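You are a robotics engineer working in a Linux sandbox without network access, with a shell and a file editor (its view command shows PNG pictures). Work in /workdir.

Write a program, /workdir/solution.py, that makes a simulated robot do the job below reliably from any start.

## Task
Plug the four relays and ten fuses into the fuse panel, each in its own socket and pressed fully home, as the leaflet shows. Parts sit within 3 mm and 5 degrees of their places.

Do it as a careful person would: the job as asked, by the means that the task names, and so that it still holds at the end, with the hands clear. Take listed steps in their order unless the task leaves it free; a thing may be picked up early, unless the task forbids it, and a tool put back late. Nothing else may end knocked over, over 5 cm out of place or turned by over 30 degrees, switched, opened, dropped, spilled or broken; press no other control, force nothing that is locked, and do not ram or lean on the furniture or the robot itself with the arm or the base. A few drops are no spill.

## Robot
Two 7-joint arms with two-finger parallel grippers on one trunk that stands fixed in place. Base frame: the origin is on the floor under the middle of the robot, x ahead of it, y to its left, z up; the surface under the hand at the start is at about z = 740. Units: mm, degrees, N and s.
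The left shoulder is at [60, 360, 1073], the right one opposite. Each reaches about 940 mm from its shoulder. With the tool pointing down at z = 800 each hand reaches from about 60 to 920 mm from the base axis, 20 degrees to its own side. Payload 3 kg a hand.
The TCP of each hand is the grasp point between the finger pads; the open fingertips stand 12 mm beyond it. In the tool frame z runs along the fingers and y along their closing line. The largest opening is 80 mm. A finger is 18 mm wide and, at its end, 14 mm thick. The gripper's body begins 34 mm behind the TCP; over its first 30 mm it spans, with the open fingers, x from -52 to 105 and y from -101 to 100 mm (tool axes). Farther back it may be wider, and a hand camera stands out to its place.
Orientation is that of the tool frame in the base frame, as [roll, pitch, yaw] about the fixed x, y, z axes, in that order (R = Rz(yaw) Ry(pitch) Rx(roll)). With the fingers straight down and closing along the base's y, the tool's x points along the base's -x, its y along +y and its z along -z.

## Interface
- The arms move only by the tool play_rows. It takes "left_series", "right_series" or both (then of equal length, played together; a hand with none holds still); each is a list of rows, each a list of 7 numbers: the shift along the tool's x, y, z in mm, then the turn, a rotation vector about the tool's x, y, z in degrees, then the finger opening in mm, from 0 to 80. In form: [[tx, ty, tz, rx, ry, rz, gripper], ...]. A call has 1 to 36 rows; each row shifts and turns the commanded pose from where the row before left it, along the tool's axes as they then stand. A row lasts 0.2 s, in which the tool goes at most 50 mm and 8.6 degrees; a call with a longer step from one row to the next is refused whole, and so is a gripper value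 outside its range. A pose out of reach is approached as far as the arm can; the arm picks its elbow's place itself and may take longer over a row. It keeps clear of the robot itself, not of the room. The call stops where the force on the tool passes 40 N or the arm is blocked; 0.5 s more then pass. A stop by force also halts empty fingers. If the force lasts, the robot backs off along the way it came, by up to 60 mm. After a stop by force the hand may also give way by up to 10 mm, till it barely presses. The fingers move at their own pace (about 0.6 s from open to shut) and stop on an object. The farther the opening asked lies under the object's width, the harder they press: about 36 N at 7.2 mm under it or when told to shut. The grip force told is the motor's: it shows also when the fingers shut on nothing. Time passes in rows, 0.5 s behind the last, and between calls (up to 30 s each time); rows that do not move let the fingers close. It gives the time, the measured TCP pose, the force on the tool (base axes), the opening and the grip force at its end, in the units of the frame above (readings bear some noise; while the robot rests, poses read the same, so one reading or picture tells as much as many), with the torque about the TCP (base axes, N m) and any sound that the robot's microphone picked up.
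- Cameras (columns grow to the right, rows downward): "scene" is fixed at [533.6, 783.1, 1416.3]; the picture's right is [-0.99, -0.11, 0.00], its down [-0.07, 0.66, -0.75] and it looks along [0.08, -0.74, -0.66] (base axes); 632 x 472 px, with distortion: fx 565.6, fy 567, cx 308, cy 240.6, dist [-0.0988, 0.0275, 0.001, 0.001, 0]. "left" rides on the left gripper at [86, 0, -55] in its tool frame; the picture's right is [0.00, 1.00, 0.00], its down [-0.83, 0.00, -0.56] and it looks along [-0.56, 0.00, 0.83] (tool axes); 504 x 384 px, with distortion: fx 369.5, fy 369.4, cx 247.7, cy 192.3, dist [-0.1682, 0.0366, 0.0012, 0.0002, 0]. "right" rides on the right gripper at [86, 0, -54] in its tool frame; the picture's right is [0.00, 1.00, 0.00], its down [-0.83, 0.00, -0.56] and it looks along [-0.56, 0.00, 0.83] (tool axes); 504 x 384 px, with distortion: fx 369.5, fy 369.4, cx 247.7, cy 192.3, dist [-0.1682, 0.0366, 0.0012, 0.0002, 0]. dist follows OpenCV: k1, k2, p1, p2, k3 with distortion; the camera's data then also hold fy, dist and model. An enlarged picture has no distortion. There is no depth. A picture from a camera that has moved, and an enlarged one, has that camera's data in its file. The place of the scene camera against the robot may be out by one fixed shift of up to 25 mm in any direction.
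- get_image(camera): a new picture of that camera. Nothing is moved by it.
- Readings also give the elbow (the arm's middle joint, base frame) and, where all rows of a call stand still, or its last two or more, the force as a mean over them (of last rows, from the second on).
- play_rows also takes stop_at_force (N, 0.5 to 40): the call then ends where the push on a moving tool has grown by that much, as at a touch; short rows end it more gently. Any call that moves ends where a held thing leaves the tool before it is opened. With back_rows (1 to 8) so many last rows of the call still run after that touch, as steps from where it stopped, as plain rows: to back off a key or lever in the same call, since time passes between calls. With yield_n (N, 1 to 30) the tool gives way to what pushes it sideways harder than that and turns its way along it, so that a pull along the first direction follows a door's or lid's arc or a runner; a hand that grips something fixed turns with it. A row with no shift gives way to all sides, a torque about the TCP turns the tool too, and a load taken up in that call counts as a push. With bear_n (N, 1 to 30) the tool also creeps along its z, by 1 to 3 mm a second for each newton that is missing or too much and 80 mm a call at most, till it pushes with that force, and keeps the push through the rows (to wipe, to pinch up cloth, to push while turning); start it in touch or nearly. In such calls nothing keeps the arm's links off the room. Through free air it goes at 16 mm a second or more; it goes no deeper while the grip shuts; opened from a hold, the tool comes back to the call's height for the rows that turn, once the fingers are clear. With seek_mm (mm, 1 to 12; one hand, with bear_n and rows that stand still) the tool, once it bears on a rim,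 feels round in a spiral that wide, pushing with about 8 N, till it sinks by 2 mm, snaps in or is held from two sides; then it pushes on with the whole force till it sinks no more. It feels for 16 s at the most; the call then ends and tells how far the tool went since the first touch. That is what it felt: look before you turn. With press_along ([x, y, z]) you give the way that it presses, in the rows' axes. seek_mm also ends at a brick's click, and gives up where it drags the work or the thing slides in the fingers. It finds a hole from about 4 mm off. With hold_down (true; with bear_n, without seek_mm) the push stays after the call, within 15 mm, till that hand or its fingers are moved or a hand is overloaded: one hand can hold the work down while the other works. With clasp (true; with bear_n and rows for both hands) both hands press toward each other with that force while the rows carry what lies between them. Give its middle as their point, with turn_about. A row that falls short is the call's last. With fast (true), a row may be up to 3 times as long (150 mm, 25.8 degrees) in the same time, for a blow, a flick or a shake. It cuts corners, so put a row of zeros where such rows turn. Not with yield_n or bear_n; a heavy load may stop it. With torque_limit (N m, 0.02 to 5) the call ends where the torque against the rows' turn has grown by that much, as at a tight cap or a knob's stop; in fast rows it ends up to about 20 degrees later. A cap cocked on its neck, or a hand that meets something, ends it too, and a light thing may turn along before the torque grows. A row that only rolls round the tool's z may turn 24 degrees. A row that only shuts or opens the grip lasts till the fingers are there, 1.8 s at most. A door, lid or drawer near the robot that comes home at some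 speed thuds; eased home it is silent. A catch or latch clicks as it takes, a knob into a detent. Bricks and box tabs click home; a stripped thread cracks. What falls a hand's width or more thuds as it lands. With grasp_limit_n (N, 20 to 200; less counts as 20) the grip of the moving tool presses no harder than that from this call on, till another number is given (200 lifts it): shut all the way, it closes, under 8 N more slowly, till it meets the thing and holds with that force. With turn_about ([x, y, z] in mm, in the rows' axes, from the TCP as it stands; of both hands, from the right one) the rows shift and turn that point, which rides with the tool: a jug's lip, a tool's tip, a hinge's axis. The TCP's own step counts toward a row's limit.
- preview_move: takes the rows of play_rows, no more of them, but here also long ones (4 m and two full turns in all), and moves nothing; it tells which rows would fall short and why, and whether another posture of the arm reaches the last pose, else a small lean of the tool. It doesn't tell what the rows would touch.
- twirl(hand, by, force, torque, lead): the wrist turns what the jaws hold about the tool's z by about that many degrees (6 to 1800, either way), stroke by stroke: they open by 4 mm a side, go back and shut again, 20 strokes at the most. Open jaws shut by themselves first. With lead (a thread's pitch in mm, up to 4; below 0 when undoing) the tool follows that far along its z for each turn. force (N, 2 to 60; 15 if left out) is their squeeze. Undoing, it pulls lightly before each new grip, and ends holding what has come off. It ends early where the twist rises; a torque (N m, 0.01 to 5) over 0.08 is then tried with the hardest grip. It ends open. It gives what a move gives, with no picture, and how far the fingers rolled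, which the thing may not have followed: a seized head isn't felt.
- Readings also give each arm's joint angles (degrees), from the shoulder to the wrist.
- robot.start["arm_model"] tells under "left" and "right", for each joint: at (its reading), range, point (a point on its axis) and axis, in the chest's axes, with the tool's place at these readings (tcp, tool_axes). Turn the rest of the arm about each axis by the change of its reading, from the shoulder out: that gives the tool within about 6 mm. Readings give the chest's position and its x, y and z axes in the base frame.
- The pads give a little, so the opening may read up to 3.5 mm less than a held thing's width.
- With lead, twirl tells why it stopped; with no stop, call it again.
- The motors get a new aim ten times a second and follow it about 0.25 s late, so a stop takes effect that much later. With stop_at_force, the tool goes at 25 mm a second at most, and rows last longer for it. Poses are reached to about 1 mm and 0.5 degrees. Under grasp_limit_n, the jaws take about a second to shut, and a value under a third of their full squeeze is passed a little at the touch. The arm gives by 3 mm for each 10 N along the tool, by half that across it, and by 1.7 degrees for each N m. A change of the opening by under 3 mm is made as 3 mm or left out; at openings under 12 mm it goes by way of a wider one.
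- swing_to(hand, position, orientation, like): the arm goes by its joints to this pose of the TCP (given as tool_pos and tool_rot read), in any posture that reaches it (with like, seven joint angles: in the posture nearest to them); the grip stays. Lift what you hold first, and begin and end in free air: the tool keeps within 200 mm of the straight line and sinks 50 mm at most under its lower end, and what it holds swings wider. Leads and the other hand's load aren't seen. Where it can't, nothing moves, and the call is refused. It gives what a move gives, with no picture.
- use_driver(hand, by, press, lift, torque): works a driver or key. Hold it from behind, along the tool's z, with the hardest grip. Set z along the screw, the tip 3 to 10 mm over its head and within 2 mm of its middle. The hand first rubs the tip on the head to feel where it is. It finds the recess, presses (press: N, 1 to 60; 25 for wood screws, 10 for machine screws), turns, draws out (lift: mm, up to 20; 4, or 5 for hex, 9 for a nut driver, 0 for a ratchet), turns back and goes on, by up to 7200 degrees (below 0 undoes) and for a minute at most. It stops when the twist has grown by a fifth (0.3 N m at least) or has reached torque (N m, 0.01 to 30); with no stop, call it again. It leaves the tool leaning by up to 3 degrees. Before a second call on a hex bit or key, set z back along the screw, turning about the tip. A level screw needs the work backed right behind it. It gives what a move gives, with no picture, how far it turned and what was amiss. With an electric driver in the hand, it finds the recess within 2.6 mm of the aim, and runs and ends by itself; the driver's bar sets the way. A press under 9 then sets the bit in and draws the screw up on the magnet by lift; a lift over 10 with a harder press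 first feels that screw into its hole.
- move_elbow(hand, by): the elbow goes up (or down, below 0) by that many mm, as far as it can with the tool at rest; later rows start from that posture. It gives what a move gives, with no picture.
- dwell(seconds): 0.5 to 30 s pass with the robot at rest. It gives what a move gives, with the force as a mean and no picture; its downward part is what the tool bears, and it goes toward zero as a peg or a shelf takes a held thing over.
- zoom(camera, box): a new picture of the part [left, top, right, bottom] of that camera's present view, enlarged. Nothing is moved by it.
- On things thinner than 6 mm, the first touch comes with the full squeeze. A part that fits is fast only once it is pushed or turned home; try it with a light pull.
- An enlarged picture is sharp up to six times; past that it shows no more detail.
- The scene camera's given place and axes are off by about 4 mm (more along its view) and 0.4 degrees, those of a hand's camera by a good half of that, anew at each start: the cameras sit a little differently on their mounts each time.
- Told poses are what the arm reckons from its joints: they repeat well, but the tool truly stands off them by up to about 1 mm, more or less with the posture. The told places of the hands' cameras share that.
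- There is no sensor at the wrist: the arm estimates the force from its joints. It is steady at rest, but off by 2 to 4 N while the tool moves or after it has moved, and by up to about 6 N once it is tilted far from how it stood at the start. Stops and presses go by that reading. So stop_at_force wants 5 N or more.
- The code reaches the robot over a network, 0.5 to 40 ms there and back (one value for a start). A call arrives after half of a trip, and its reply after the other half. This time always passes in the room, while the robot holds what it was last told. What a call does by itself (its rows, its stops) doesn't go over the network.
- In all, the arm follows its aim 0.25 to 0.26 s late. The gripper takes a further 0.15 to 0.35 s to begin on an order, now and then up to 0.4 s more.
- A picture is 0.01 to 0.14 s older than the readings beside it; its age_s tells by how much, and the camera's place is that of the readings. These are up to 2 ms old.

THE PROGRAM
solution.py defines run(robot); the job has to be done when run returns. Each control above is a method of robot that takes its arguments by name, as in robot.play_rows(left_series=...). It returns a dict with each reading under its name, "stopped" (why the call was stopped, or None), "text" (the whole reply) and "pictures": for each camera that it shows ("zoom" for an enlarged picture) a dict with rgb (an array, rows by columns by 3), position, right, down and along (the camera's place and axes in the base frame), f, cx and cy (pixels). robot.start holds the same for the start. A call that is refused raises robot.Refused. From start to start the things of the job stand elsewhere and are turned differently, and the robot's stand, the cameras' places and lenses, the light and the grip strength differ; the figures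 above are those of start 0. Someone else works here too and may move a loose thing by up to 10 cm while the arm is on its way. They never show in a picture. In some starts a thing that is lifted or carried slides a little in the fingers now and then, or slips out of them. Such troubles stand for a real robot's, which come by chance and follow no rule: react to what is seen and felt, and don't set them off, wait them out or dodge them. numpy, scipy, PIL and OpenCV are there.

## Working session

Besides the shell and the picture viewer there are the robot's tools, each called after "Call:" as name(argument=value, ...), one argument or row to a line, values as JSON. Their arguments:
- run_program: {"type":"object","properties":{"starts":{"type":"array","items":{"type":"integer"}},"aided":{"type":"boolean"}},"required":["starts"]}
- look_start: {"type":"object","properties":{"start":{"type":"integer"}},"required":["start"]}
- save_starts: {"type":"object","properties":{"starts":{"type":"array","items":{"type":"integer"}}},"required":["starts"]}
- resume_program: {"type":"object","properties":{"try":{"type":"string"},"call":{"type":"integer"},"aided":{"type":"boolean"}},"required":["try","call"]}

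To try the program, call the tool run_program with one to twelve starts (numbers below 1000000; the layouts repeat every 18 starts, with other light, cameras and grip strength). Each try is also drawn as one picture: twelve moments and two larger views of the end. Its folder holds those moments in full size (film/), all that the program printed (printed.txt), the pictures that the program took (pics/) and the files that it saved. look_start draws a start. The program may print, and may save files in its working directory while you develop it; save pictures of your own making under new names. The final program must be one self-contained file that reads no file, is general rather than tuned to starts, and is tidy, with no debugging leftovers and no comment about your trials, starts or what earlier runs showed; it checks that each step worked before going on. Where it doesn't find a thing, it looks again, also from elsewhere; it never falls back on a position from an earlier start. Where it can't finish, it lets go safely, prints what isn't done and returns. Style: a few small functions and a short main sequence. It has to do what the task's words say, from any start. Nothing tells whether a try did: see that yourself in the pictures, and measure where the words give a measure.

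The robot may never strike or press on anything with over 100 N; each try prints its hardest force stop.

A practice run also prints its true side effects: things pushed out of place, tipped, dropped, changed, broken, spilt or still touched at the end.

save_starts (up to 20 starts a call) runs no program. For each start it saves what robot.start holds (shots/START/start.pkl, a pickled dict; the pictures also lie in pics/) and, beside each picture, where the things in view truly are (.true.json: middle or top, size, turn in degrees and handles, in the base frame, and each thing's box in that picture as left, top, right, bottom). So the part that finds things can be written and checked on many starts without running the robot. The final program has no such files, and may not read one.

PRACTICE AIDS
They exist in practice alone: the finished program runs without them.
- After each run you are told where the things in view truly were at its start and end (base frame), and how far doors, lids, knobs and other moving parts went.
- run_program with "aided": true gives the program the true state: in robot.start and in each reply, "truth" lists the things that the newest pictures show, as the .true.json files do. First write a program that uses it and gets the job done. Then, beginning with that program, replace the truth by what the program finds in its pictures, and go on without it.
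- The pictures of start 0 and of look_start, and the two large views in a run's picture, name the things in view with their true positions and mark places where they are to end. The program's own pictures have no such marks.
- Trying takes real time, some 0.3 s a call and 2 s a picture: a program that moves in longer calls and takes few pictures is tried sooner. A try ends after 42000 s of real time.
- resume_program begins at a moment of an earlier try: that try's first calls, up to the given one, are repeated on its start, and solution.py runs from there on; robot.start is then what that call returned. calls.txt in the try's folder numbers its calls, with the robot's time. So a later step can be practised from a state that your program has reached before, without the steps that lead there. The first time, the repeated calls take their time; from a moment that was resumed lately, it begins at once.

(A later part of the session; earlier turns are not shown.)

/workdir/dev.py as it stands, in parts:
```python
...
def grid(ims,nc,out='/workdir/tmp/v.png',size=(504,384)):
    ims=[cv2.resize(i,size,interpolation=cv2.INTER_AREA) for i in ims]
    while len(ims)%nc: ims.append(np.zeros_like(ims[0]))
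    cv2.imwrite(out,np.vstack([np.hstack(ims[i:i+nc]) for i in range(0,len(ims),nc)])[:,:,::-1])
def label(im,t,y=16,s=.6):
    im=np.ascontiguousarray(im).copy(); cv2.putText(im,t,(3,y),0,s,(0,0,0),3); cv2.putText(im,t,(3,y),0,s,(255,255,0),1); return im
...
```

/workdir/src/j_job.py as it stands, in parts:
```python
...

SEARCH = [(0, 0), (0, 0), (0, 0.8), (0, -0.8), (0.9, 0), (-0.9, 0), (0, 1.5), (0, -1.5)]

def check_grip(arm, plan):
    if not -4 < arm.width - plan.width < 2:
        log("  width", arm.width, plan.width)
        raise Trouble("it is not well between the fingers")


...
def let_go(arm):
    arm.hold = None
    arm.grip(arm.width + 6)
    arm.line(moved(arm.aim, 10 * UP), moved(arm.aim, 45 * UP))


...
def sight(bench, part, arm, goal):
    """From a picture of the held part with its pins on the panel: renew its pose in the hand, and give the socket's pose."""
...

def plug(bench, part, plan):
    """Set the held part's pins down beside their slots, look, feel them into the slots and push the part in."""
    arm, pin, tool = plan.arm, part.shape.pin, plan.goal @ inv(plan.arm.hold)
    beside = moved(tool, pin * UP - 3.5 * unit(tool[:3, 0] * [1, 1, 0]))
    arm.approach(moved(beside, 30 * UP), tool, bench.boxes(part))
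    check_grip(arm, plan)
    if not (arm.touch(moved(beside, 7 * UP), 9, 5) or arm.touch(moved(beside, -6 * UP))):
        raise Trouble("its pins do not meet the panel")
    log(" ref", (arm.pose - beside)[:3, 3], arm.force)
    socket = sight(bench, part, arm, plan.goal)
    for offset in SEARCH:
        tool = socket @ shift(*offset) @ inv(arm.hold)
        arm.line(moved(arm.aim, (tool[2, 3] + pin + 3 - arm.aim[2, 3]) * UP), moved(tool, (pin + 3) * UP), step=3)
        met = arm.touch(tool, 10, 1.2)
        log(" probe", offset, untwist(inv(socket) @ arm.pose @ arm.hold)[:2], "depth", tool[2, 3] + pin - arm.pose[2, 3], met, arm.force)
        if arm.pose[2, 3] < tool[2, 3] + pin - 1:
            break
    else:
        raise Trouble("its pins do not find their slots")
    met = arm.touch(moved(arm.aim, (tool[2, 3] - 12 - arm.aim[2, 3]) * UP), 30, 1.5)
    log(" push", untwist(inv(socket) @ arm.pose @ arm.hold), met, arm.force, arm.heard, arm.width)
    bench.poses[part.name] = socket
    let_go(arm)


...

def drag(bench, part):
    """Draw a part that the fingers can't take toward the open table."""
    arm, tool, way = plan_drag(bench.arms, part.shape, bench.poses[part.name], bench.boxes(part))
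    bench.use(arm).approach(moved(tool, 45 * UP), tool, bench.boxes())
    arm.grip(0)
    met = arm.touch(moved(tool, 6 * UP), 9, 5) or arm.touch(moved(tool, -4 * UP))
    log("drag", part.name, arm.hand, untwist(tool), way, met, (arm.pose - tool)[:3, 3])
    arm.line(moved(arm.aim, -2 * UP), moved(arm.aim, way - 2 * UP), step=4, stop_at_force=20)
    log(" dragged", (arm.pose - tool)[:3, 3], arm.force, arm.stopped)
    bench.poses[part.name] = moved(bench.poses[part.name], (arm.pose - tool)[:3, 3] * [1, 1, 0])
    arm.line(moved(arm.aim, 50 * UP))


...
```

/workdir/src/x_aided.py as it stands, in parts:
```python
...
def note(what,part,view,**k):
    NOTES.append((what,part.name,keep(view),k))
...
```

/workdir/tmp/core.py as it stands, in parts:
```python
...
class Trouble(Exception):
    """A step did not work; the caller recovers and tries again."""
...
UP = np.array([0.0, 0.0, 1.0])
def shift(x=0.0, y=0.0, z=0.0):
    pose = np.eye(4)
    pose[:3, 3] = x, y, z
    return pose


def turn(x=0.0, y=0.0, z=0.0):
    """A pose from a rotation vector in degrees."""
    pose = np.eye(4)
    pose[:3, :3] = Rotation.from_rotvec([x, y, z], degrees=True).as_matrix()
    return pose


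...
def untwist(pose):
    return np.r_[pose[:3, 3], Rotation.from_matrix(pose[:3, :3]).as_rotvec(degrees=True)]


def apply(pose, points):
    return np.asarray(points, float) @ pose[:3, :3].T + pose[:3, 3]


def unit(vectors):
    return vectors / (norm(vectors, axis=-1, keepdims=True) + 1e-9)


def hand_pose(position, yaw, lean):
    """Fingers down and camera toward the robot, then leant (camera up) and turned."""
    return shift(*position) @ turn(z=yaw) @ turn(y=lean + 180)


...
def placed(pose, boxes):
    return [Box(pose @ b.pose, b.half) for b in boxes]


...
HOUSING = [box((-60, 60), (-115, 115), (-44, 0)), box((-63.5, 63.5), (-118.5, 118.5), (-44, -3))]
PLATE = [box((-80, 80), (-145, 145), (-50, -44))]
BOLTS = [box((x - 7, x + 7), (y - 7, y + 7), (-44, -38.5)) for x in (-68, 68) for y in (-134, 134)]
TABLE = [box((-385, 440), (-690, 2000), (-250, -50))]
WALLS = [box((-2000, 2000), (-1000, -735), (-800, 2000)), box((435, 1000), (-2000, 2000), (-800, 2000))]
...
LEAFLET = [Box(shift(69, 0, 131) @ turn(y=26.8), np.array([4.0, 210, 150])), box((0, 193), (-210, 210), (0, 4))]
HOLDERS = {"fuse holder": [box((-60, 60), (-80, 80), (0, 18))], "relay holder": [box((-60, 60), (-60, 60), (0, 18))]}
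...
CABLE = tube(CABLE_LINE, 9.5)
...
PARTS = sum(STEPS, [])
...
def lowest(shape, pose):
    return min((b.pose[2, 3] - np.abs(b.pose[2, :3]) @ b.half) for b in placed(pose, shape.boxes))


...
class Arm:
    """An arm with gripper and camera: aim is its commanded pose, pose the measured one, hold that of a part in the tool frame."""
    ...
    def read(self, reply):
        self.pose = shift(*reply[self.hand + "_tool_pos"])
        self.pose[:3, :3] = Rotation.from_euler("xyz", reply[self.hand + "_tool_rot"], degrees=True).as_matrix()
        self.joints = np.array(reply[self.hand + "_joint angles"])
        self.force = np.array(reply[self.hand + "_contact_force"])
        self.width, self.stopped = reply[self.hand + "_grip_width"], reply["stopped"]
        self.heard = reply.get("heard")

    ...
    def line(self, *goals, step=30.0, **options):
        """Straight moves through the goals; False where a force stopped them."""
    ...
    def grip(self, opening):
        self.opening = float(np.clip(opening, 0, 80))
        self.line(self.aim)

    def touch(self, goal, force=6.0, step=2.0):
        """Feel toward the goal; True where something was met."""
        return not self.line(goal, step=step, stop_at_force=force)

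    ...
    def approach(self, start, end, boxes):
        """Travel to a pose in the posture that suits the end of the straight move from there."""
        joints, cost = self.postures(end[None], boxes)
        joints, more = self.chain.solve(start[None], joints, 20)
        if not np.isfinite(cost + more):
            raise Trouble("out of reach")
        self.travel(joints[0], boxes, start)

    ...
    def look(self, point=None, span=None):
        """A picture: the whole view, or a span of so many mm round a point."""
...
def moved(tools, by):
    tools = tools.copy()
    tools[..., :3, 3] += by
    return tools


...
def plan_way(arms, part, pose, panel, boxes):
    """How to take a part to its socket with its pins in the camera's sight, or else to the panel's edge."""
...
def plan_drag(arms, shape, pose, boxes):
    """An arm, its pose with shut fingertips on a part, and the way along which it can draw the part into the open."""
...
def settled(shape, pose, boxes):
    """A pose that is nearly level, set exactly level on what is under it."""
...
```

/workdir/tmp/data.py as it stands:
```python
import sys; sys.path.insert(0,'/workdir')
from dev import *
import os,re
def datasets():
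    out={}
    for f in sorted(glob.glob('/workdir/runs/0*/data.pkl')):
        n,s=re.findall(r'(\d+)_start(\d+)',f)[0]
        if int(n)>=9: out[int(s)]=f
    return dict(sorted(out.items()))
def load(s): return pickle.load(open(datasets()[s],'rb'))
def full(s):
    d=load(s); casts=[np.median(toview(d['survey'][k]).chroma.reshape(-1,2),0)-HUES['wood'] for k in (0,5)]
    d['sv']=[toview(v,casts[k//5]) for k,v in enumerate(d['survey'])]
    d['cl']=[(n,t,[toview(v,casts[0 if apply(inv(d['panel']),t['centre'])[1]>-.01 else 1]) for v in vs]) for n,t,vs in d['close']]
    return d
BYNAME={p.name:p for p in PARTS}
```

```bash
cd /workdir; for r in 018_start8 018_start15 018_start11; do tail -1 runs/$r/calls.txt; awk '{print $4}' runs/$r/calls.txt | sort | uniq -c | tr '\n' ' '; echo; ls -l --time-style=full-iso runs/$r/printed.txt runs/$r/solution.py | awk '{print $6,$7,$9}'; done; grep -v '^$' runs/018_start15/printed.txt | cut -c1-140 | grep -v -E '^ (touch|shut|dragged)|^inspect|^drag' | head -150
```

```text
1088 2119.5 s swing_to
    552 play_rows     335 swing_to     201 zoom 
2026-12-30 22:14:58.764554741 runs/018_start8/printed.txt
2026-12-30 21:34:09.263353539 runs/018_start8/solution.py
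1529 3289.4 s swing_to
    811 play_rows     433 swing_to     285 zoom 
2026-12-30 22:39:02.172489919 runs/018_start15/printed.txt
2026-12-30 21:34:08.245296020 runs/018_start15/solution.py
1968 4259.6 s swing_to
   1018 play_rows     583 swing_to     367 zoom 
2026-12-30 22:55:07.049085397 runs/018_start11/printed.txt
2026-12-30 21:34:09.687148542 runs/018_start11/solution.py
cal [ 84.51   0.11 -52.74 -26.71 -26.8   87.04] [684.92  -0.76 790.1   -0.01  -0.    -0.06]
cal [ 85.16  -0.26 -52.27 -26.89 -26.73  87.09] [684.76   0.14 790.02  -0.     0.    -0.12]
pick black relay left lean 0.0 w 27.9 moved [-0.26  0.1  -0.05] 0.16 1.63 0.98
 put False [ 0.63 -0.48  0.01] 28.1
pick black relay right lean 80.0 w 27.9 moved [-0.65 -0.13  0.02] 0.4 0.64 0.94
 ref [0.17 0.34 0.01] [ 0.5 -1.4  0.9]
 sight [ 0.15 -0.56  0.15] 1.0 22 part [ 0.17 -0.16  0.2   0.33 -0.08 -0.11] 0.44 0.91
 probe (0, 0) [ 0.09 -0.4 ] depth 4.96 True [ 0.1 -1.9  1.8]
 push [ 0.3  -0.47 -0.15  0.34  0.01  0.06] False [-6.9 -7.8 20.6] snap 28.1
 press 0.03 [-7.8 -8.4 19.5] None
pick green relay right lean 0.0 w 27.9 moved [ 0.63 -0.52 -0.09] -0.02 1.61 1.0
 put False [-0.15 -0.11 -0.23] 28.1
pick green relay right lean 80.0 w 27.9 moved [ 0.25 -0.4   0.08] 0.2 1.82 0.99
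 ref [-0.07 -0.22  0.09] [-0.1 -2.5  2.4]
 sight [ 0.21 -0.73  0.1 ] 1.0 24 part [ 0.43 -0.23  0.05 -0.02 -0.54 -0.04] 0.83 0.91
 probe (0, 0) [-0.06 -0.33] depth 4.97 True [ 0.8 -1.8  1.2]
 push [ 0.44 -0.15 -0.36  0.19 -0.16 -0.26] False [-7.9 -7.1 21. ] snap 28.1
 press 0.08 [-0.4 -2.7  5.2] None
pick grey relay right lean 0.0 w 27.9 moved [ 0.96 -0.74 -0.05] 0.04 1.92 0.93
 put False [ 0.72 -0.31 -0.19] 28.1
pick grey relay right lean 80.0 w 27.9 moved [-0.11 -0.28  0.06] 0.4 1.74 0.98
 ref [0.76 0.7  0.1 ] [ 1.5 -2.1  1. ]
 sight [ 0.35 -0.65  0.11] 1.0 24 part [ 0.19 -0.45  0.02  0.43 -0.08  0.06] 0.7 0.95
 probe (0, 0) [-0.   -0.36] depth 4.1 True [ 0.9 -2.2  2.1]
 push [ 0.02 -0.43  0.01  0.44 -0.23 -0.15] False [-9.4 -9.  22. ] snap 28.1
 press 0.06 [ 1.4 -2.9  3.8] None
pick yellow relay left lean 0.0 w 27.9 moved [ 0.18 -0.18 -0.  ] -0.08 1.94 0.99
 put False [ 0.56 -0.1  -0.25] 28.1
pick yellow relay right lean 80.0 w 27.9 moved [0.07 0.17 0.07] 0.14 1.9 1.0
 ref [ 0.88  0.39 -0.27] [-0.7 -1.8  2.6]
 sight [ 0.48 -0.74  0.07] 1.0 24 part [ 0.07 -0.4   0.35  0.3   0.21 -0.17] 0.93 0.92
 probe (0, 0) [ 0.12 -0.05] depth 4.6 True [-0.1 -0.7  3. ]
 push [ 0.12 -0.13  0.1   0.   -0.21  0.02] False [-11.5  -8.   25.8] snap 28.1
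 press 0.11 [-7.3 -5.4 23.7] None
pick blue maxi fuse right lean 0.0 w 28.9 moved [-0.07 -0.13 -0.03] -0.08 1.82 0.96
 put True [ 0.03 -0.34 -0.07] 28.1
pick blue maxi fuse right lean 80.0 w 28.9 moved [ 0.57 -0.02  0.03] -0.02 1.74 0.94
 ref [ 0.32  0.4  -0.39] [-0.7 -1.7  2. ]
 sight [ 0.3  -0.84  0.1 ] 1.0 41 part [-0.03  0.52  0.48  0.02  0.08  0.  ] 0.37 0.83
 probe (0, 0) [-0.25  0.34] depth 3.89 True [-0.9 -1.7  2. ]
 push [-0.23  0.28 -0.06 -0.3   0.23  0.21] False [-10.3  -8.7  23. ] snap 28.4
 press -0.05 [-0.5 -3.   2.1] None
pick orange maxi fuse right lean 0.0 w 28.9 moved [ 0.37 -0.97 -0.02] 0.24 1.75 0.84
 put True [ 0.69 -0.15  0.03] 28.1
pick orange maxi fuse right lean 80.0 w 28.9 moved [-0.8  -0.17  0.03] -0.24 1.65 0.91
 ref [ 0.46  0.19 -0.39] [-0.3 -1.3  2.6]
 sight [ 0.3  -0.77 -0.08] 1.0 50 part [-0.05  0.19  0.27 -0.63 -0.15  0.03] 0.53 0.77
 sight [ 0.3  -0.77 -0.08] 1.0 50 part [-0.04  0.08  0.27 -1.72 -0.12 -0.01] 0.52 0.79
 probe (0, 0) [-0.19 -0.08] depth 6.08 True [-0.5 -2.5  1.8]
 push [-0.18  0.01  0.04 -0.17 -0.12 -0.06] False [-9.  -8.  24.4] snap 28.4
 press 0.25 [-0.4 -1.5  3.8] None
pick green maxi fuse right lean 0.0 w 28.9 moved [-0.45  0.15 -0.01] 0.08 1.86 0.93
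 put True [ 0.45  0.68 -0.25] 28.1
pick green maxi fuse right lean 80.0 w 28.9 moved [ 0.79 -0.13  0.04] -0.19 1.71 0.93
 ref [ 0.77 -0.11 -0.75] [-1.  -1.9  2.2]
 sight [ 0.4  -0.78 -0.01] 1.0 46 part [-0.11  0.03  0.7  -0.68  0.02  0.08] 0.48 0.77
 sight [ 0.4  -0.78 -0.01] 1.0 46 part [-0.12  0.    0.71 -0.98 -0.    0.08] 0.46 0.77
 probe (0, 0) [ 0.03 -0.08] depth 6.7 True [-0.4 -1.3  1.8]
 push [-0.33  0.03 -0.17 -0.31  0.    0.1 ] False [-10.1  -8.6  24.1] snap 28.4
 press 0.16 [-1.6 -3.3  3.3] None
pick red maxi fuse right lean 10.0 w 28.9 moved [ 0.18 -0.83 -0.04] 0.25 1.78 0.93
 put True [ 0.32 -0.28  0.12] 28.1
pick red maxi fuse right lean 80.0 w 28.9 moved [0.06 0.15 0.04] -0.28 1.72 0.95
 ref [ 0.08 -0.01  3.91] [-0.7 -1.2  2.6]
 sight [ 0.28 -0.92  0.  ] 0.73 45 part [-0.06  0.18 -3.94 -0.93  0.06  0.02] 0.6 0.84
 probe (0, 0) [-0.21 -0.65] depth 6.93 True [ 0.7 -1.   0.7]
 push [-0.46 -0.5   0.15 -0.74  0.06  0.15] False [-9.1 -4.5 24.5] snap 28.4
 press -0.07 [ 0.  -2.8  2.5] None
pick yellow blade fuse right lean 0.0 w 18.9 moved [-0.16 -0.38 -0.  ] 0.25 1.55 0.86
 put True [0.69 0.25 0.95] 18.0
pick yellow blade fuse right lean 80.0 w 18.9 moved [-0.36 -0.4   0.03] -0.09 1.45 0.89
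 ref [ 0.53 -0.4   0.41] [-0.8 -1.1  2.5]
 sight [ 0.13 -0.84  0.18] 1.0 68 part [-0.06  0.25 -0.24  0.69 -0.04  0.07] 0.82 0.89
 probe (0, 0) [-0.6  -0.02] depth 1.71 True [ 0.3 -1.4  1.8]
 push [-0.5  -3.19  2.48 -0.63  0.63  0.15] False [-7.7 -1.2 27.1] None 18.4
 press 4.8 [-0.6 -1.4  4.7] None
 press 3.1 [-12.7   0.1  33.3] None
yellow blade fuse: it is not home
pick red blade fuse right lean 10.0 w 18.9 moved [ 0.34 -0.81 -0.  ] 0.3 0.52 1.0
 put True [ 0.04 -0.37  0.7 ] 17.6
pick red blade fuse right lean 80.0 w 18.9 moved [-0.12  0.22  0.02] -0.28 1.5 0.95
 ref [0.54 0.31 0.12] [-0.5 -2.2  2.1]
 sight [ 0.18 -0.73 -0.11] 1.0 70 part [-0.12 -1.5  -0.22 -0.89 -0.08  0.03] 0.42 0.85
 probe (0, 0) [-1.02  0.56] depth 1.17 True [-0.1 -3.   3.1]
 push [-0.69 -1.42  2.35 -0.72  0.32  0.32] False [-8.3 -3.5 28.8] None 18.4
 press 5.36 [ 0.4 -3.1  4.6] None
 press 3.86 [-9.9 -1.5 32.9] None
red blade fuse: it is not home
pick red blade fuse right lean 0.0 w 18.9 moved [-0.2  -5.02 -0.01] 0.44 0.76 0.7
 ref [-0.23  0.25  1.39] [-0.7 -2.2  1.8]
 sight [ 0.17 -0.87 -0.12] 0.89 64 part [-0.04 -0.9  -1.48  0.41 -0.28 -0.15] 0.62 0.81
 probe (0, 0) [-0.03 -0.58] depth -0.18 True [-1.2 -1.7  2.9]
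 probe (0, 0) [-0.03 -0.38] depth 0.12 True [-1.1 -1.6  2.8]
 probe (0, 0.8) [-0.13  0.02] depth 0.22 True [ 0.  -1.3  1.7]
 probe (0, -0.8) [ 0.07 -1.18] depth 0.32 True [-0.7 -2.   0.3]
 probe (0.9, 0) [ 0.97 -0.88] depth 0.52 True [-0.4 -1.9  1.9]
 probe (-0.9, 0) [-0.64 -0.84] depth 2.12 True [-0.5 -0.1  1.6]
 push [-0.7  -4.    0.76 -0.51 -0.08  0.17] False [-9.1 -1.9 24.1] None 18.0
 press -6.81 [-1.  -2.5 11.1] None
red blade fuse: it is not home
pick red blade fuse right lean 0.0 w 18.9 moved [ 0.   -0.41  0.  ] 0.04 1.59 1.0
 put True [-0.03 -0.53 -0.  ] 17.6
pick red blade fuse right lean 80.0 w 18.9 moved [-0.28 -0.15  0.02] 0.08 1.57 0.97
 ref [0.38 0.41 0.15] [ 0.1 -1.3  2.4]
 sight [ 0.13 -0.77 -0.18] 1.0 68 part [-0.15  0.24 -0.28 -0.53  0.21  0.16] 0.52 0.83
 probe (0, 0) [-0.58  0.06] depth 1.15 True [ 0.  -1.   1.8]
 push [-0.66 -3.78  2.33 -0.57  0.38  0.28] False [-8.3 -0.5 28.8] None 18.4
 press 2.12 [ 0.4 -0.3  5. ] None
 press 1.02 [ 0.8 10.2 24.7] None
red blade fuse: it is not home
pick green blade fuse right lean 0.0 w 25.36 moved [0.02 0.35 0.  ] -0.19 1.41 1.0
 put True [-0.06 -0.11  0.06] 22.0
pick green blade fuse right lean 0.0 w 18.9 moved [0.11 0.51 0.01] 2.07 1.6 0.99
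 put True [0.34 0.24 1.51] 18.0
pick green blade fuse right lean 0.0 w 18.9 moved [-0.73 -0.21 -0.  ] -0.17 1.63 1.0
 put True [ 0.02 -0.55  0.1 ] 18.0
pick green blade fuse right lean 0.0 w 18.9 moved [-0.09  0.05  0.  ] -0.22 1.63 0.98
 put True [ 0.13 -0.15  0.1 ] 18.0
pick green blade fuse right lean 0.0 w 18.9 moved [0.64 0.18 0.  ] -0.33 1.66 0.98
 put True [ 0.27 -0.33 -0.2 ] 18.0
pick green blade fuse right lean 0.0 w 18.9 moved [-0.14  0.06  0.  ] 0.21 1.65 0.97
 put True [ 0.12  0.16 -0.2 ] 18.0
pick green blade fuse right lean 0.0 w 18.9 moved [-0.    0.02  0.01] 0.17 1.66 0.98
 put True [0.01 0.28 0.11] 18.0
pick green blade fuse right lean 0.0 w 18.9 moved [ 0.59 -0.03  0.  ] 0.15 1.66 0.99
 put True [ 0.21 -0.08 -0.1 ] 18.0
pick green blade fuse right lean 0.0 w 18.9 moved [0.32 0.07 0.  ] -0.14 1.66 0.99
 put True [-0.27 -0.56 -0.1 ] 18.0
pick green blade fuse right lean 0.0 w 18.9 moved [ 0.    0.25 -0.  ] -0.08 1.61 0.98
 put True [ 0.23 -0.26 -0.2 ] 18.0
pick green blade fuse right lean 0.0 w 18.9 moved [0.24 0.09 0.01] -0.08 1.65 0.98
 put True [0.28 0.14 0.11] 18.0
pick green blade fuse right lean 0.0 w 18.9 moved [ 0.1  -0.05  0.01] -0.26 1.65 0.99
 put True [ 0.08  0.17 -0.19] 18.0
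pick green blade fuse right lean 0.0 w 18.9 moved [0.53 0.27 0.01] 0.28 1.71 0.99
 put True [-0.09 -0.15  0.21] 18.0
pick green blade fuse right lean 0.0 w 18.9 moved [-0.02 -0.07 -0.  ] -0.21 1.63 0.97
 put True [ 0.2  -0.05  0.1 ] 18.0
pick brown blade fuse right lean 0.0 w 19.2 moved [0.05 0.05 0.01] 0.21 1.6 0.98
 put True [-0.14 -0.18 -0.24] 18.4
pick brown blade fuse right lean 0.0 w 19.2 moved [0.28 0.03 0.  ] 0.31 1.52 0.99
 put True [-0.33 -0.13 -0.1 ] 18.4
pick brown blade fuse right lean 0.0 w 19.2 moved [ 0.16  0.   -0.  ] -0.14 1.55 1.0
 put True [ 0.26 -0.24  0.1 ] 18.4
pick brown blade fuse right lean 0.0 w 19.2 moved [ 0.04  0.27 -0.  ] 0.16 1.52 0.99
 put True [ 0.17 -0.16 -0.2 ] 18.4
pick brown blade fuse right lean 0.0 w 19.2 moved [-0.18 -0.03 -0.  ] 0.5 1.45 0.98
 put True [ 0.17  0.45 -0.4 ] 18.4
pick brown blade fuse right lean 0.0 w 19.2 moved [-0.09 -0.11  0.  ] 0.69 1.51 0.99
 put True [ 0.06 -0.22  0.  ] 18.4
```

```bash
cd /workdir; export OMP_NUM_THREADS=1 OPENBLAS_NUM_THREADS=1; cat > tmp/t20.py <<'E'
import sys; sys.path.insert(0,'/workdir/tmp')
from data import *
d=full(int(sys.argv[1])); print(d.keys()); print(len(d['sv']), d['sv'][0].rgb.shape)
grid([label(v.rgb,str(i)) for i,v in enumerate(d['sv'])],4,size=(480,366))
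E
python tmp/t20.py 11; cat src/x_collect.py
```

```text
dict_keys(['survey', 'close', 'cal', 'fingers', 'first', 'panel', 'truth', 'sv', 'cl'])
10 (383, 504, 3)

import pickle, time
def run(robot):
    np.set_printoptions(precision=2,suppress=True,linewidth=200)
    truth={t['name']:t for t in robot.start['truth']} if 'truth' in robot.start else {}
    arms=[Arm(robot,'left'),Arm(robot,'right')]
    data={'survey':[],'close':[],'cal':[],'fingers':[]}
    z=robot.zoom; last={}
    def zoom(**k):
        r=z(**k); last.clear()
        for t in r.get('truth',[]): truth[t['name']]=t; last[t['name']]=t
        return r
    robot.zoom=zoom
    def keep(v):
        d=dict(v.__dict__); d.pop('tone'); d['fingers']=[tuple(b) for b in d['fingers']]; d['truth']=dict(last); return d
    arms[1].swing(HOME)
    a=arms[0]
    a.go([a.eye_on(np.array([660,60,790.]),350,0,12)],[])
    v=a.look(); panel,sc=find_panel(v,790); print('panel',untwist(panel),sc)
    data['first']=keep(v)
    panel=shift(*panel[:3,3])@turn(z=untwist(panel)[5])
    boxes=placed(panel,HOUSING+TABLE+CABLE+WALLS)+placed(panel@shift(170,0,-50),[Box(LEAFLET[0].pose,np.array([4.,400,150]))])
    for a in arms:
        a.go([hand_pose(apply(panel,[-30,a.side*30,12+14]),0,0)],boxes)
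        a.grip(20)
        t=a.touch(shift(z=-28)@a.aim); print('touch',t,a.pose[:3,3],a.force)
        panel[2,3]=a.pose[2,3]-12
        a.opening=80.
        a.line(shift(z=50)@a.pose)
        views=[]
        for yaw,lean in ((0,25),(-60,10),(50,0)):
            p=apply(panel,[0,a.side*30,0])
            a.go([a.eye_on(p,230,yaw*a.side*f,lean-l) for f in (1,.6) for l in (0,15)],boxes,np.arange(4)*.3); views.append(a.look(p,170))
        a.mount,panel=calibrate(views,panel); print('cal',untwist(a.mount),untwist(panel))
        data['cal'].append(([keep(v) for v in views],a.mount,panel))
        data['panel']=panel
        for x,y,yaw,lean in ((-170,130,0,22),(-170,370,0,22),(100,370,0,15),(110,130,0,12),(90,20,-180,34)):
            p=apply(panel,[x,a.side*y,-50])
            try:
                a.go([a.eye_on(p,380 if yaw==0 else 300,yaw*a.side,lean-l) for l in (0,10,20)],boxes,np.arange(3)*.3)
                v=a.look(); data['survey'].append(keep(v))
                if (x,y)==(-170,370):
                    data['fingers'].append((a.hand,a.width,a.mount,[keep(a.look(apply(a.pose,[0,s*45,0]),45)) for s in (-1,1)]))
            except (Trouble,robot.Refused) as e: print('survey',x,y,e)
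        for name,t in list(truth.items()):
            if 'holder' in name or name=='leaflet': continue
            p=np.array(t['centre']); loc=apply(inv(panel),p)
            if np.sign(loc[1]+.01)!=a.side: continue
            vs=[]
            try:
                a.view_from_above(p,210,boxes); vs.append(keep(a.look(p,90)))
                t=truth[name]; p=np.array(t['centre'])
                goals=np.array([hand_pose(p+[0,0,75],t['yaw']+k,l) for k in (0,180) for l in (0,-20,20)])
                cov=np.array([hidden(p[None],(g@a.lens)[:3,3],boxes)[0] for g in goals])
                a.go(goals,boxes,np.array([0,1,1,0,1,1])+5*cov); vs.append(keep(a.look(p,75)))
            except (Trouble,robot.Refused) as e: print(name,loc,e)
            data['close'].append((name,truth[name],vs))
        a.travel(HOME,boxes)
    data['truth']=truth
    pickle.dump(data,open('data.pkl','wb'))
```

View /workdir/tmp/v.png

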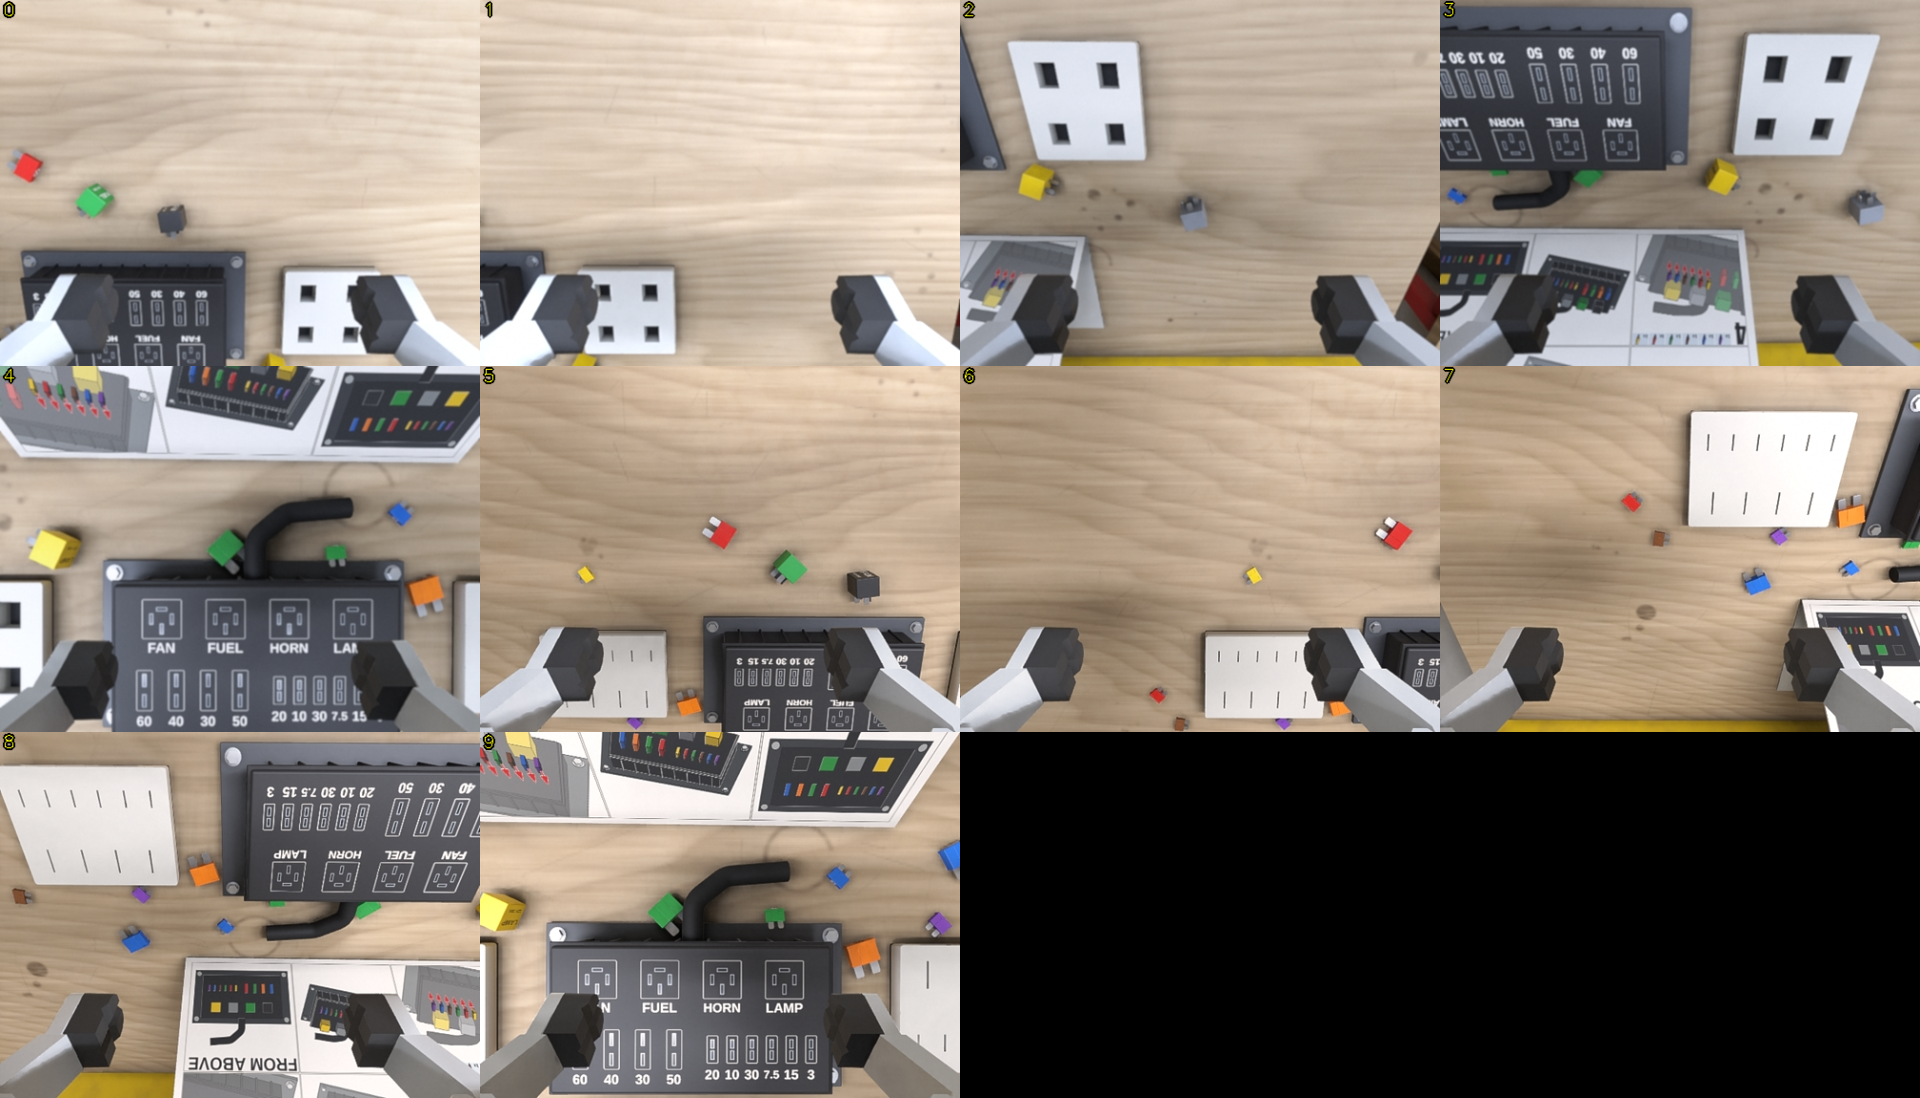

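```bash
cd /workdir; cat tmp/t11.py; ls tmp shots | head -80; python - <<'E'
import pickle
p=pickle.load(open('/workdir/tmp/poses.pkl','rb')); print(type(p), list(p.keys())[:5] if isinstance(p,dict) else len(p))
t=pickle.load(open('/workdir/tmp/truths.pkl','rb')); print(type(t), list(t.keys())[:5]); k=list(t.keys())[0]; print(t[k] if not isinstance(t[k],dict) else list(t[k].items())[:2])
E
```

```text
import sys; sys.path.insert(0,'/workdir/tmp')
from data import *
from multiprocessing import Pool
R=pickle.load(open('/workdir/tmp/poses.pkl','rb')); T=pickle.load(open('/workdir/tmp/truths.pkl','rb'))
def fixed(s):
    panel,tr=T[s]; b=placed(panel,HOUSING+PLATE+BOLTS+TABLE+WALLS+CABLE)
    t=tr['leaflet']; b+=placed(shift(*t['centre'])@turn(z=t['yaw']+90)@shift(-96.5,0,-133),LEAFLET)
    for n in HOLDERS: t=tr[n]; b+=placed(shift(*t['centre'])@turn(z=t['yaw']+90)@shift(z=-9),HOLDERS[n])
    return b
def settle(shape,pose,panel):
    k=np.abs(pose[2,:3]).argmax()
    if abs(pose[2,k])>.995:
        lo=lowest(shape,pose)-panel[2,3]; pose=shift(z=(-50 if lo<-47 else -44)-lo)@pose
    return pose
def job(s):
    class Rb: start=pickle.load(open(f'/workdir/shots/{s}/start.pkl','rb'))
    arms=[Arm(Rb,'right'),Arm(Rb,'left')]; panel=T[s][0]; fx=fixed(s); out=[]
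    P={n:settle(BYNAME[n].shape,p,panel) for ss,n,p in R if ss==s}
    for part in PARTS:
        if part.name not in P: out.append(f'{s} {part.name} missing'); continue
        boxes=fx+sum((placed(p,BYNAME[n].shape.boxes) for n,p in P.items() if n!=part.name),[])
        pose=P[part.name]; t0=time.time(); txt=f'{s} {part.name} {apply(inv(panel),pose[:3,3]).round()} up{pose[2,:3].round(1)}'; odd=False
        try:
            op=grasps(part.shape,pose,boxes)
            if op is None or op.costs[0]>2.5: op=grasps(part.shape,pose,boxes,(0,-10,10,-20,20)); txt+=' askew'
            t1=time.time()
            if op is None: raise Trouble('no grasp')
            pairs=pairings(op,pose,stages(part.shape,panel,boxes),boxes,panel[2,3]+.2); t2=time.time()
            pl=reachable(arms,op,pose,pairs,boxes); t3=time.time()
            if pl is None: txt+=f' NO STAGE n={len(op.tools)} best {op.costs[0]:.1f} kind {op.kinds[0]} pairs {len(pairs)}'; odd=True
            else:
                k=[i for i in range(len(op.tools)) if np.allclose(op.tools[i],pl.tool)][0]
                txt+=f' {pl.arm.hand[0]} kind {op.kinds[k]} cost {op.costs[k]:.1f} play {pl.play} y {apply(inv(panel),pl.goal[:3,3])[1]:.0f}'
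                odd|=op.costs[k]>1.6
                op=grasps(part.shape,pl.goal,boxes)
                pairs=pairings(op,pl.goal,[(panel@part.socket@turn(z=t),0) for t in part.shape.turns],boxes,panel[2,3]+3)
                p2=reachable(arms,op,pl.goal,pairs,boxes)
                if p2 is None: txt+=f' NO INSERT {len(pairs)}'; odd=True
                else:
                    k=[i for i in range(len(op.tools)) if np.allclose(op.tools[i],p2.tool)][0]; e=p2.goal@inv(pl.goal)@p2.tool
                    txt+=f' | {p2.arm.hand[0]} kind {op.kinds[k]} cost {op.costs[k]:.1f} cam {e[:2,0].round(1)} tip {tip_level(e,20)-panel[2,3]:.1f}'
                    odd|=op.costs[k]>1.3 or e[1,0]>0 or op.kinds[k]%1000!=80
            txt+=f' t {t1-t0:.1f} {t2-t1:.1f} {t3-t2:.1f} {time.time()-t3:.1f}'
        except Trouble as e: txt+=' '+str(e); odd=True
        if odd or len(sys.argv)>1: out.append(txt)
        P[part.name]=panel@part.socket
    return out
if __name__=='__main__':
    for o in Pool(2).imap(job,[int(a) for a in sys.argv[1:]] or range(18)): print('\n'.join(o),flush=True)
shots:
0
1
10
100
101
11
12
13
14
15
16
17
18
19
2
25
28
3
32
4
43
5
6
7
8
9

tmp:
ba.py
ba8.pkl
core.py
data.py
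ik.py
loc2.pkl
m_left0.png
m_left1.png
m_right0.png
m_right1.png
m_scene0.png
m_scene1.png
mont.py
notes.py
o2.py
o3.py
ortho.py
poses.pkl
s0.png
s1.png
s10.png
s11.png
s12.png
s13.png
s14.png
s15.png
s16.png
s17.png
s18.png
s19.png
s2.png
s3.png
s4.png
s5.png
s6.png
s7.png
s8.png
s9.png
t1.py
t10.py
t11.py
t12.py
t13.py
t14.py
t15.py
t16.py
t17.py
t18.py
t2.py
t20.py
t3.py
<class 'list'> 251
<class 'dict'> [0, 1, 2, 3, 4]
(array([[ 9.99994696e-01,  3.25683722e-03, -1.98287626e-05,
         6.84948160e+02],
       [-3.25683901e-03,  9.99994692e-01, -9.05990774e-05,
        -4.57592418e-01],
       [ 1.95335909e-05,  9.06631759e-05,  9.99999996e-01,
         7.90400795e+02],
       [ 0.00000000e+00,  0.00000000e+00,  0.00000000e+00,
         1.00000000e+00]]), {'black relay': {'name': 'black relay', 'centre': [799.0, 147.0, 754.0], 'size': [28.0, 28.0, 36.0], 'yaw': 16.0, 'tilt': 90, 'foot_top_z': [740.0, 768.0]}, 'green relay': {'name': 'green relay', 'centre': [582.0, 173.0, 754.0], 'size': [28.0, 28.0, 36.0], 'yaw': -17.0, 'tilt': 90, 'foot_top_z': [740.0, 768.0]}, 'grey relay': {'name': 'grey relay', 'centre': [800.0, 264.0, 754.0], 'size': [28.0, 28.0, 36.0], 'yaw': -69.0, 'tilt': 90, 'foot_top_z': [740.0, 768.0]}, 'yellow relay': {'name': 'yellow relay', 'centre': [722.0, 368.0, 754.0], 'size': [28.0, 28.0, 36.0], 'yaw': 51.0, 'tilt': 90, 'foot_top_z': [740.0, 768.0]}, 'blue maxi fuse': {'name': 'blue maxi fuse', 'centre': [608.0, 19.0, 750.0], 'size': [9.0, 29.0, 34.0], 'yaw': -173.0, 'tilt': 90, 'foot_top_z': [746.0, 755.0]}, 'orange maxi fuse': {'name': 'orange maxi fuse', 'centre': [802.0, -407.0, 744.0], 'size': [9.0, 29.0, 34.0], 'yaw': 120.0, 'tilt': 90, 'foot_top_z': [740.0, 749.0]}, 'green maxi fuse': {'name': 'green maxi fuse', 'centre': [769.0, -99.0, 750.0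], 'size': [9.0, 29.0, 34.0], 'yaw': 3.0, 'tilt': 90, 'foot_top_z': [746.0, 755.0]}, 'red maxi fuse': {'name': 'red maxi fuse', 'centre': [760.0, -202.0, 744.0], 'size': [9.0, 29.0, 34.0], 'yaw': -86.0, 'tilt': 90, 'foot_top_z': [740.0, 749.0]}, 'yellow blade fuse': {'name': 'yellow blade fuse', 'centre': [812.0, -257.0, 743.0], 'size': [6.0, 19.0, 19.0], 'yaw': -83.0, 'tilt': 90, 'foot_top_z': [740.0, 745.0]}, 'red blade fuse': {'name': 'red blade fuse', 'centre': [488.0, -173.0, 743.0], 'size': [6.0, 19.0, 19.0], 'yaw': -33.0, 'tilt': 90, 'foot_top_z': [740.0, 745.0]}, 'green blade fuse': {'name': 'green blade fuse', 'centre': [590.0, -202.0, 743.0], 'size': [6.0, 19.0, 19.0], 'yaw': 147.0, 'tilt': 90, 'foot_top_z': [740.0, 745.0]}, 'brown blade fuse': {'name': 'brown blade fuse', 'centre': [823.0, -164.0, 743.0], 'size': [6.0, 19.0, 19.0], 'yaw': -107.0, 'tilt': 90, 'foot_top_z': [740.0, 745.0]}, 'blue blade fuse': {'name': 'blue blade fuse', 'centre': [473.0, -237.0, 743.0], 'size': [6.0, 19.0, 19.0], 'yaw': -102.0, 'tilt': 90, 'foot_top_z': [740.0, 745.0]}, 'purple blade fuse': {'name': 'purple blade fuse', 'centre': [598.0, -167.0, 743.0], 'size': [6.0, 19.0, 19.0], 'yaw': -118.0, 'tilt': 90, 'foot_top_z': [740.0, 745.0]}, 'fuse holder': {'name': 'fuse holder', 'centre': [685.0, -275.0, 749.0], 'size': [160.0, 120.0, 18.0], 'yaw': -90.0, 'tilt': 0, 'foot_top_z': [740.0, 758.0]}, 'relay holder': {'name': 'relay holder', 'centre': [685.0, 255.0, 749.0], 'size': [120.0, 120.0, 18.0], 'yaw': -90.0, 'tilt': 0, 'foot_top_z': [740.0, 758.0]}, 'leaflet': {'name': 'leaflet', 'centre': [987.0, 59.0, 873.0], 'size': [420.0, 193.0, 265.0], 'yaw': -97.0, 'tilt': 0, 'foot_top_z': [740.0, 1005.0]}})
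```

```bash
cd /workdir; export OMP_NUM_THREADS=1 OPENBLAS_NUM_THREADS=1; cat > tmp/t11.py <<'E'
import sys; sys.path.insert(0,'/workdir/tmp')
from data import *
from multiprocessing import Pool
R=pickle.load(open('/workdir/tmp/poses.pkl','rb')); T=pickle.load(open('/workdir/tmp/truths.pkl','rb'))
def fixed(s):
    panel,tr=T[s]; b=placed(panel,HOUSING+PLATE+BOLTS+TABLE+WALLS+CABLE)
    t=tr['leaflet']; b+=placed(shift(*t['centre'])@turn(z=t['yaw']+90)@shift(-96.5,0,-133),LEAFLET)
    for n in HOLDERS: t=tr[n]; b+=placed(shift(*t['centre'])@turn(z=t['yaw']+90)@shift(z=-9),HOLDERS[n])
    return b
def scene(s):
    class Rb: start=pickle.load(open(f'/workdir/shots/{s}/start.pkl','rb'))
    arms=[Arm(Rb,'right'),Arm(Rb,'left')]; panel=T[s][0]; fx=fixed(s)
    P={n:settled(BYNAME[n].shape,p,fx) for ss,n,p in R if ss==s}
    return arms,panel,fx,P
def job(s):
    arms,panel,fx,P=scene(s); out=[]
    for part in PARTS:
        if part.name not in P: out.append(f'{s} {part.name} missing'); continue
        boxes=fx+sum((placed(p,BYNAME[n].shape.boxes) for n,p in P.items() if n!=part.name),[])
        pose=P[part.name]; t0=time.time(); txt=f'{s} {part.name} {apply(inv(panel),apply(pose,part.shape.middle)).round()} up{pose[2,:3].round(1)}'; n=0; odd=False
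        try:
            for n in range(6):
                pl=plan_way(arms,part,pose,panel,boxes)
                if pl is None:
                    a,tool,way=plan_drag(arms,part.shape,pose,boxes); pose=settled(part.shape,moved(pose,way),fx); txt+=f' | drag {a.hand[0]} {way[:2].round()} lean {np.degrees(np.arccos(-tool[2,2])):.0f}'; odd=True
                    if abs(pose[2,:3]).max()<.997:
                        m=apply(pose,part.shape.middle); ax=np.abs(pose[2,:3]).argmax()
                        pose=shift(*m)@turn(*np.degrees(np.cross(pose[:3,ax]*np.sign(pose[2,ax]),UP)))@shift(*-m)@pose; pose=shift(z=panel[2,3]-50-lowest(part.shape,pose))@pose
                    continue
                if pl.arm is not arms[0]: arms.reverse()
                e=pl.goal@inv(pose)@pl.tool; loc=inv(pose)@pl.tool
                txt+=f' | {pl.arm.hand[0]} w{pl.width:.0f} p{pl.play} lean {np.degrees(np.arccos(-pl.tool[2,2])):.0f}>{np.degrees(np.arccos(-e[2,2])):.0f}'
                odd|=abs(pl.width-part.shape.width)>.1 or pl.play<4
                pose=pl.goal
                if pl.goal[2,2]>.9: txt+=f' cam {e[:2,0].round(1)}'; odd|=e[1,0]>-.9; break
                txt+=f' y{apply(inv(panel),pl.goal[:3,3])[1]:.0f}'
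            odd|=n!=1
        except Trouble as e: txt+=' '+str(e); odd=True
        if odd or len(sys.argv)>1: out.append(txt+f' t {time.time()-t0:.1f}')
        P[part.name]=panel@part.socket
    return out
if __name__=='__main__':
    for o in Pool(2).imap(job,[int(a) for a in sys.argv[1:]] or range(18)): print('\n'.join(o),flush=True)
E
time python tmp/t11.py 2>&1 | grep -v '^$' | cut -c1-200
```

```text
Still running in the background as job /tmp/bash_jobs.1000/d38acc4b9c35 (pid 5714).
```

```bash
cd /workdir; python - <<'E'
import re
s=open('src/j_job.py').read()
a=s.index('def plug('); b=s.index('def drag(')
new='''def bear_down(arm, tool, force):
    """Sink on the upright line of a tool pose till that force is met; True where something snaps home first.

    The arm gives by turning about its shoulder, so the aim is led toward the shoulder as the load grows."""
    out = tool[:3, 3] - arm.chain.points[1]
    slant = 0.72 * out[2] * out * [1, 1, 0] / (out[:2] @ out[:2])
    while arm.aim[2, 3] > tool[2, 3] - 25:
        sag = max(arm.pose[2, 3] - arm.aim[2, 3], 0)
        moving = arm.line(moved(tool, (arm.aim[2, 3] - 1.5 - tool[2, 3]) * UP + slant * min(sag + 0.8, 2 * sag)))
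        log("   bear", (arm.pose - tool)[:3, 3], arm.pose[2, 3] - arm.aim[2, 3], arm.force, arm.heard)
        if "snap" in (arm.heard or ""):
            return True
        if not moving or arm.force[2] > force or norm((arm.pose - tool)[:2, 3]) > 2.5:
            break
    return False


def unload(arm, rise):
    arm.line(arm.pose, moved(arm.pose, rise * UP), step=5)


def feel_panel(bench, part, arm, goal):
    """Set the held part's pins down beside their slots and look: gives the socket's pose."""
    tool = goal @ inv(arm.hold)
    beside = moved(tool, part.shape.pin * UP - 3.5 * unit(tool[:3, 0] * [1, 1, 0]))
    if not (arm.touch(moved(beside, 7 * UP), 9, 5) or arm.touch(moved(beside, -6 * UP))):
        raise Trouble("its pins do not meet the panel")
    log(" ref", (arm.pose - beside)[:3, 3], arm.force)
    return sight(bench, part, arm, goal)


def plug(bench, part, plan):
    """Feel the held part's pins into their slots and push it in; True where it snapped home."""
    arm, pin, tool = plan.arm, part.shape.pin, plan.goal @ inv(plan.arm.hold)
    arm.approach(moved(tool, (pin + 30) * UP), tool, bench.boxes(part))
    check_grip(arm, plan)
    socket = None
    for offset in SEARCH:
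        socket = feel_panel(bench, part, arm, plan.goal) if socket is None else socket
        tool = socket @ shift(*offset) @ inv(arm.hold)
        arm.line(moved(arm.aim, 2 * UP), moved(tool, (pin + 2) * UP), moved(tool, (pin + 1) * UP), step=3)
        home = bear_down(arm, tool, 7)
        log(" probe", offset, untwist(inv(socket) @ arm.pose @ arm.hold)[:2], "depth", tool[2, 3] + pin - arm.pose[2, 3], arm.force)
        pushed = arm.pose[2, 3] < tool[2, 3] + pin - 0.9
        home = home or pushed and bear_down(arm, tool, 32)
        proud = arm.pose[2, 3] - tool[2, 3]
        log(" push", untwist(inv(socket) @ arm.pose @ arm.hold), arm.force, home, arm.width)
        if home or proud < 3 and norm((arm.pose - tool)[:2, 3]) < 1.5:
            bench.poses[part.name] = socket
            unload(arm, 0)
            let_go(arm)
            return home
        unload(arm, pin - proud + 3 + 9 * pushed)
        socket = None if pushed else socket
    raise Trouble("its pins do not find their slots")


def press(bench, part):
    """Press on a plugged part's head with shut fingertips, and feel whether it is home."""
    arm, socket = bench.arms[0], bench.poses[part.name]
    tool = hand_pose(apply(socket, (part.shape.height + 12) * UP), np.degrees(np.arctan2(-arm.aim[0, 1], arm.aim[1, 1])), 0)
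    arm.grip(0)
    arm.line(moved(tool, (part.shape.pin + 8) * UP))
    arm.touch(moved(tool, -3 * UP))
    home = bear_down(arm, tool, 33) or -1.5 < arm.pose[2, 3] - tool[2, 3] < 0.6
    log(" press", arm.pose[2, 3] - tool[2, 3], arm.force, arm.heard)
    unload(arm, 50)
    if not home:
        raise Trouble("it is not home")


'''
s=s[:a]+new+s[b:]
s=s.replace('''    plug(bench, part, plan)
    press(bench, part)
''','''    if not plug(bench, part, plan):
        press(bench, part)
    note("done", part, plan.arm.look(plan.goal[:3, 3], 60), pose=plan.goal, panel=bench.panel)
''')
s=s.replace("SEARCH = [(0, 0), (0, 0), (0, 0.8), (0, -0.8), (0.9, 0), (-0.9, 0), (0, 1.5), (0, -1.5)]","SEARCH = [(0, 0), (0, 0.6), (0, -0.6), (0.8, 0), (-0.8, 0), (0, 0), (0, 1.2), (0, -1.2)]")
open('src/j_job.py','w').write(s)
E
cat /tmp/bash_jobs.1000/d38acc4b9c35/stdout
```

```text
(no output)
```

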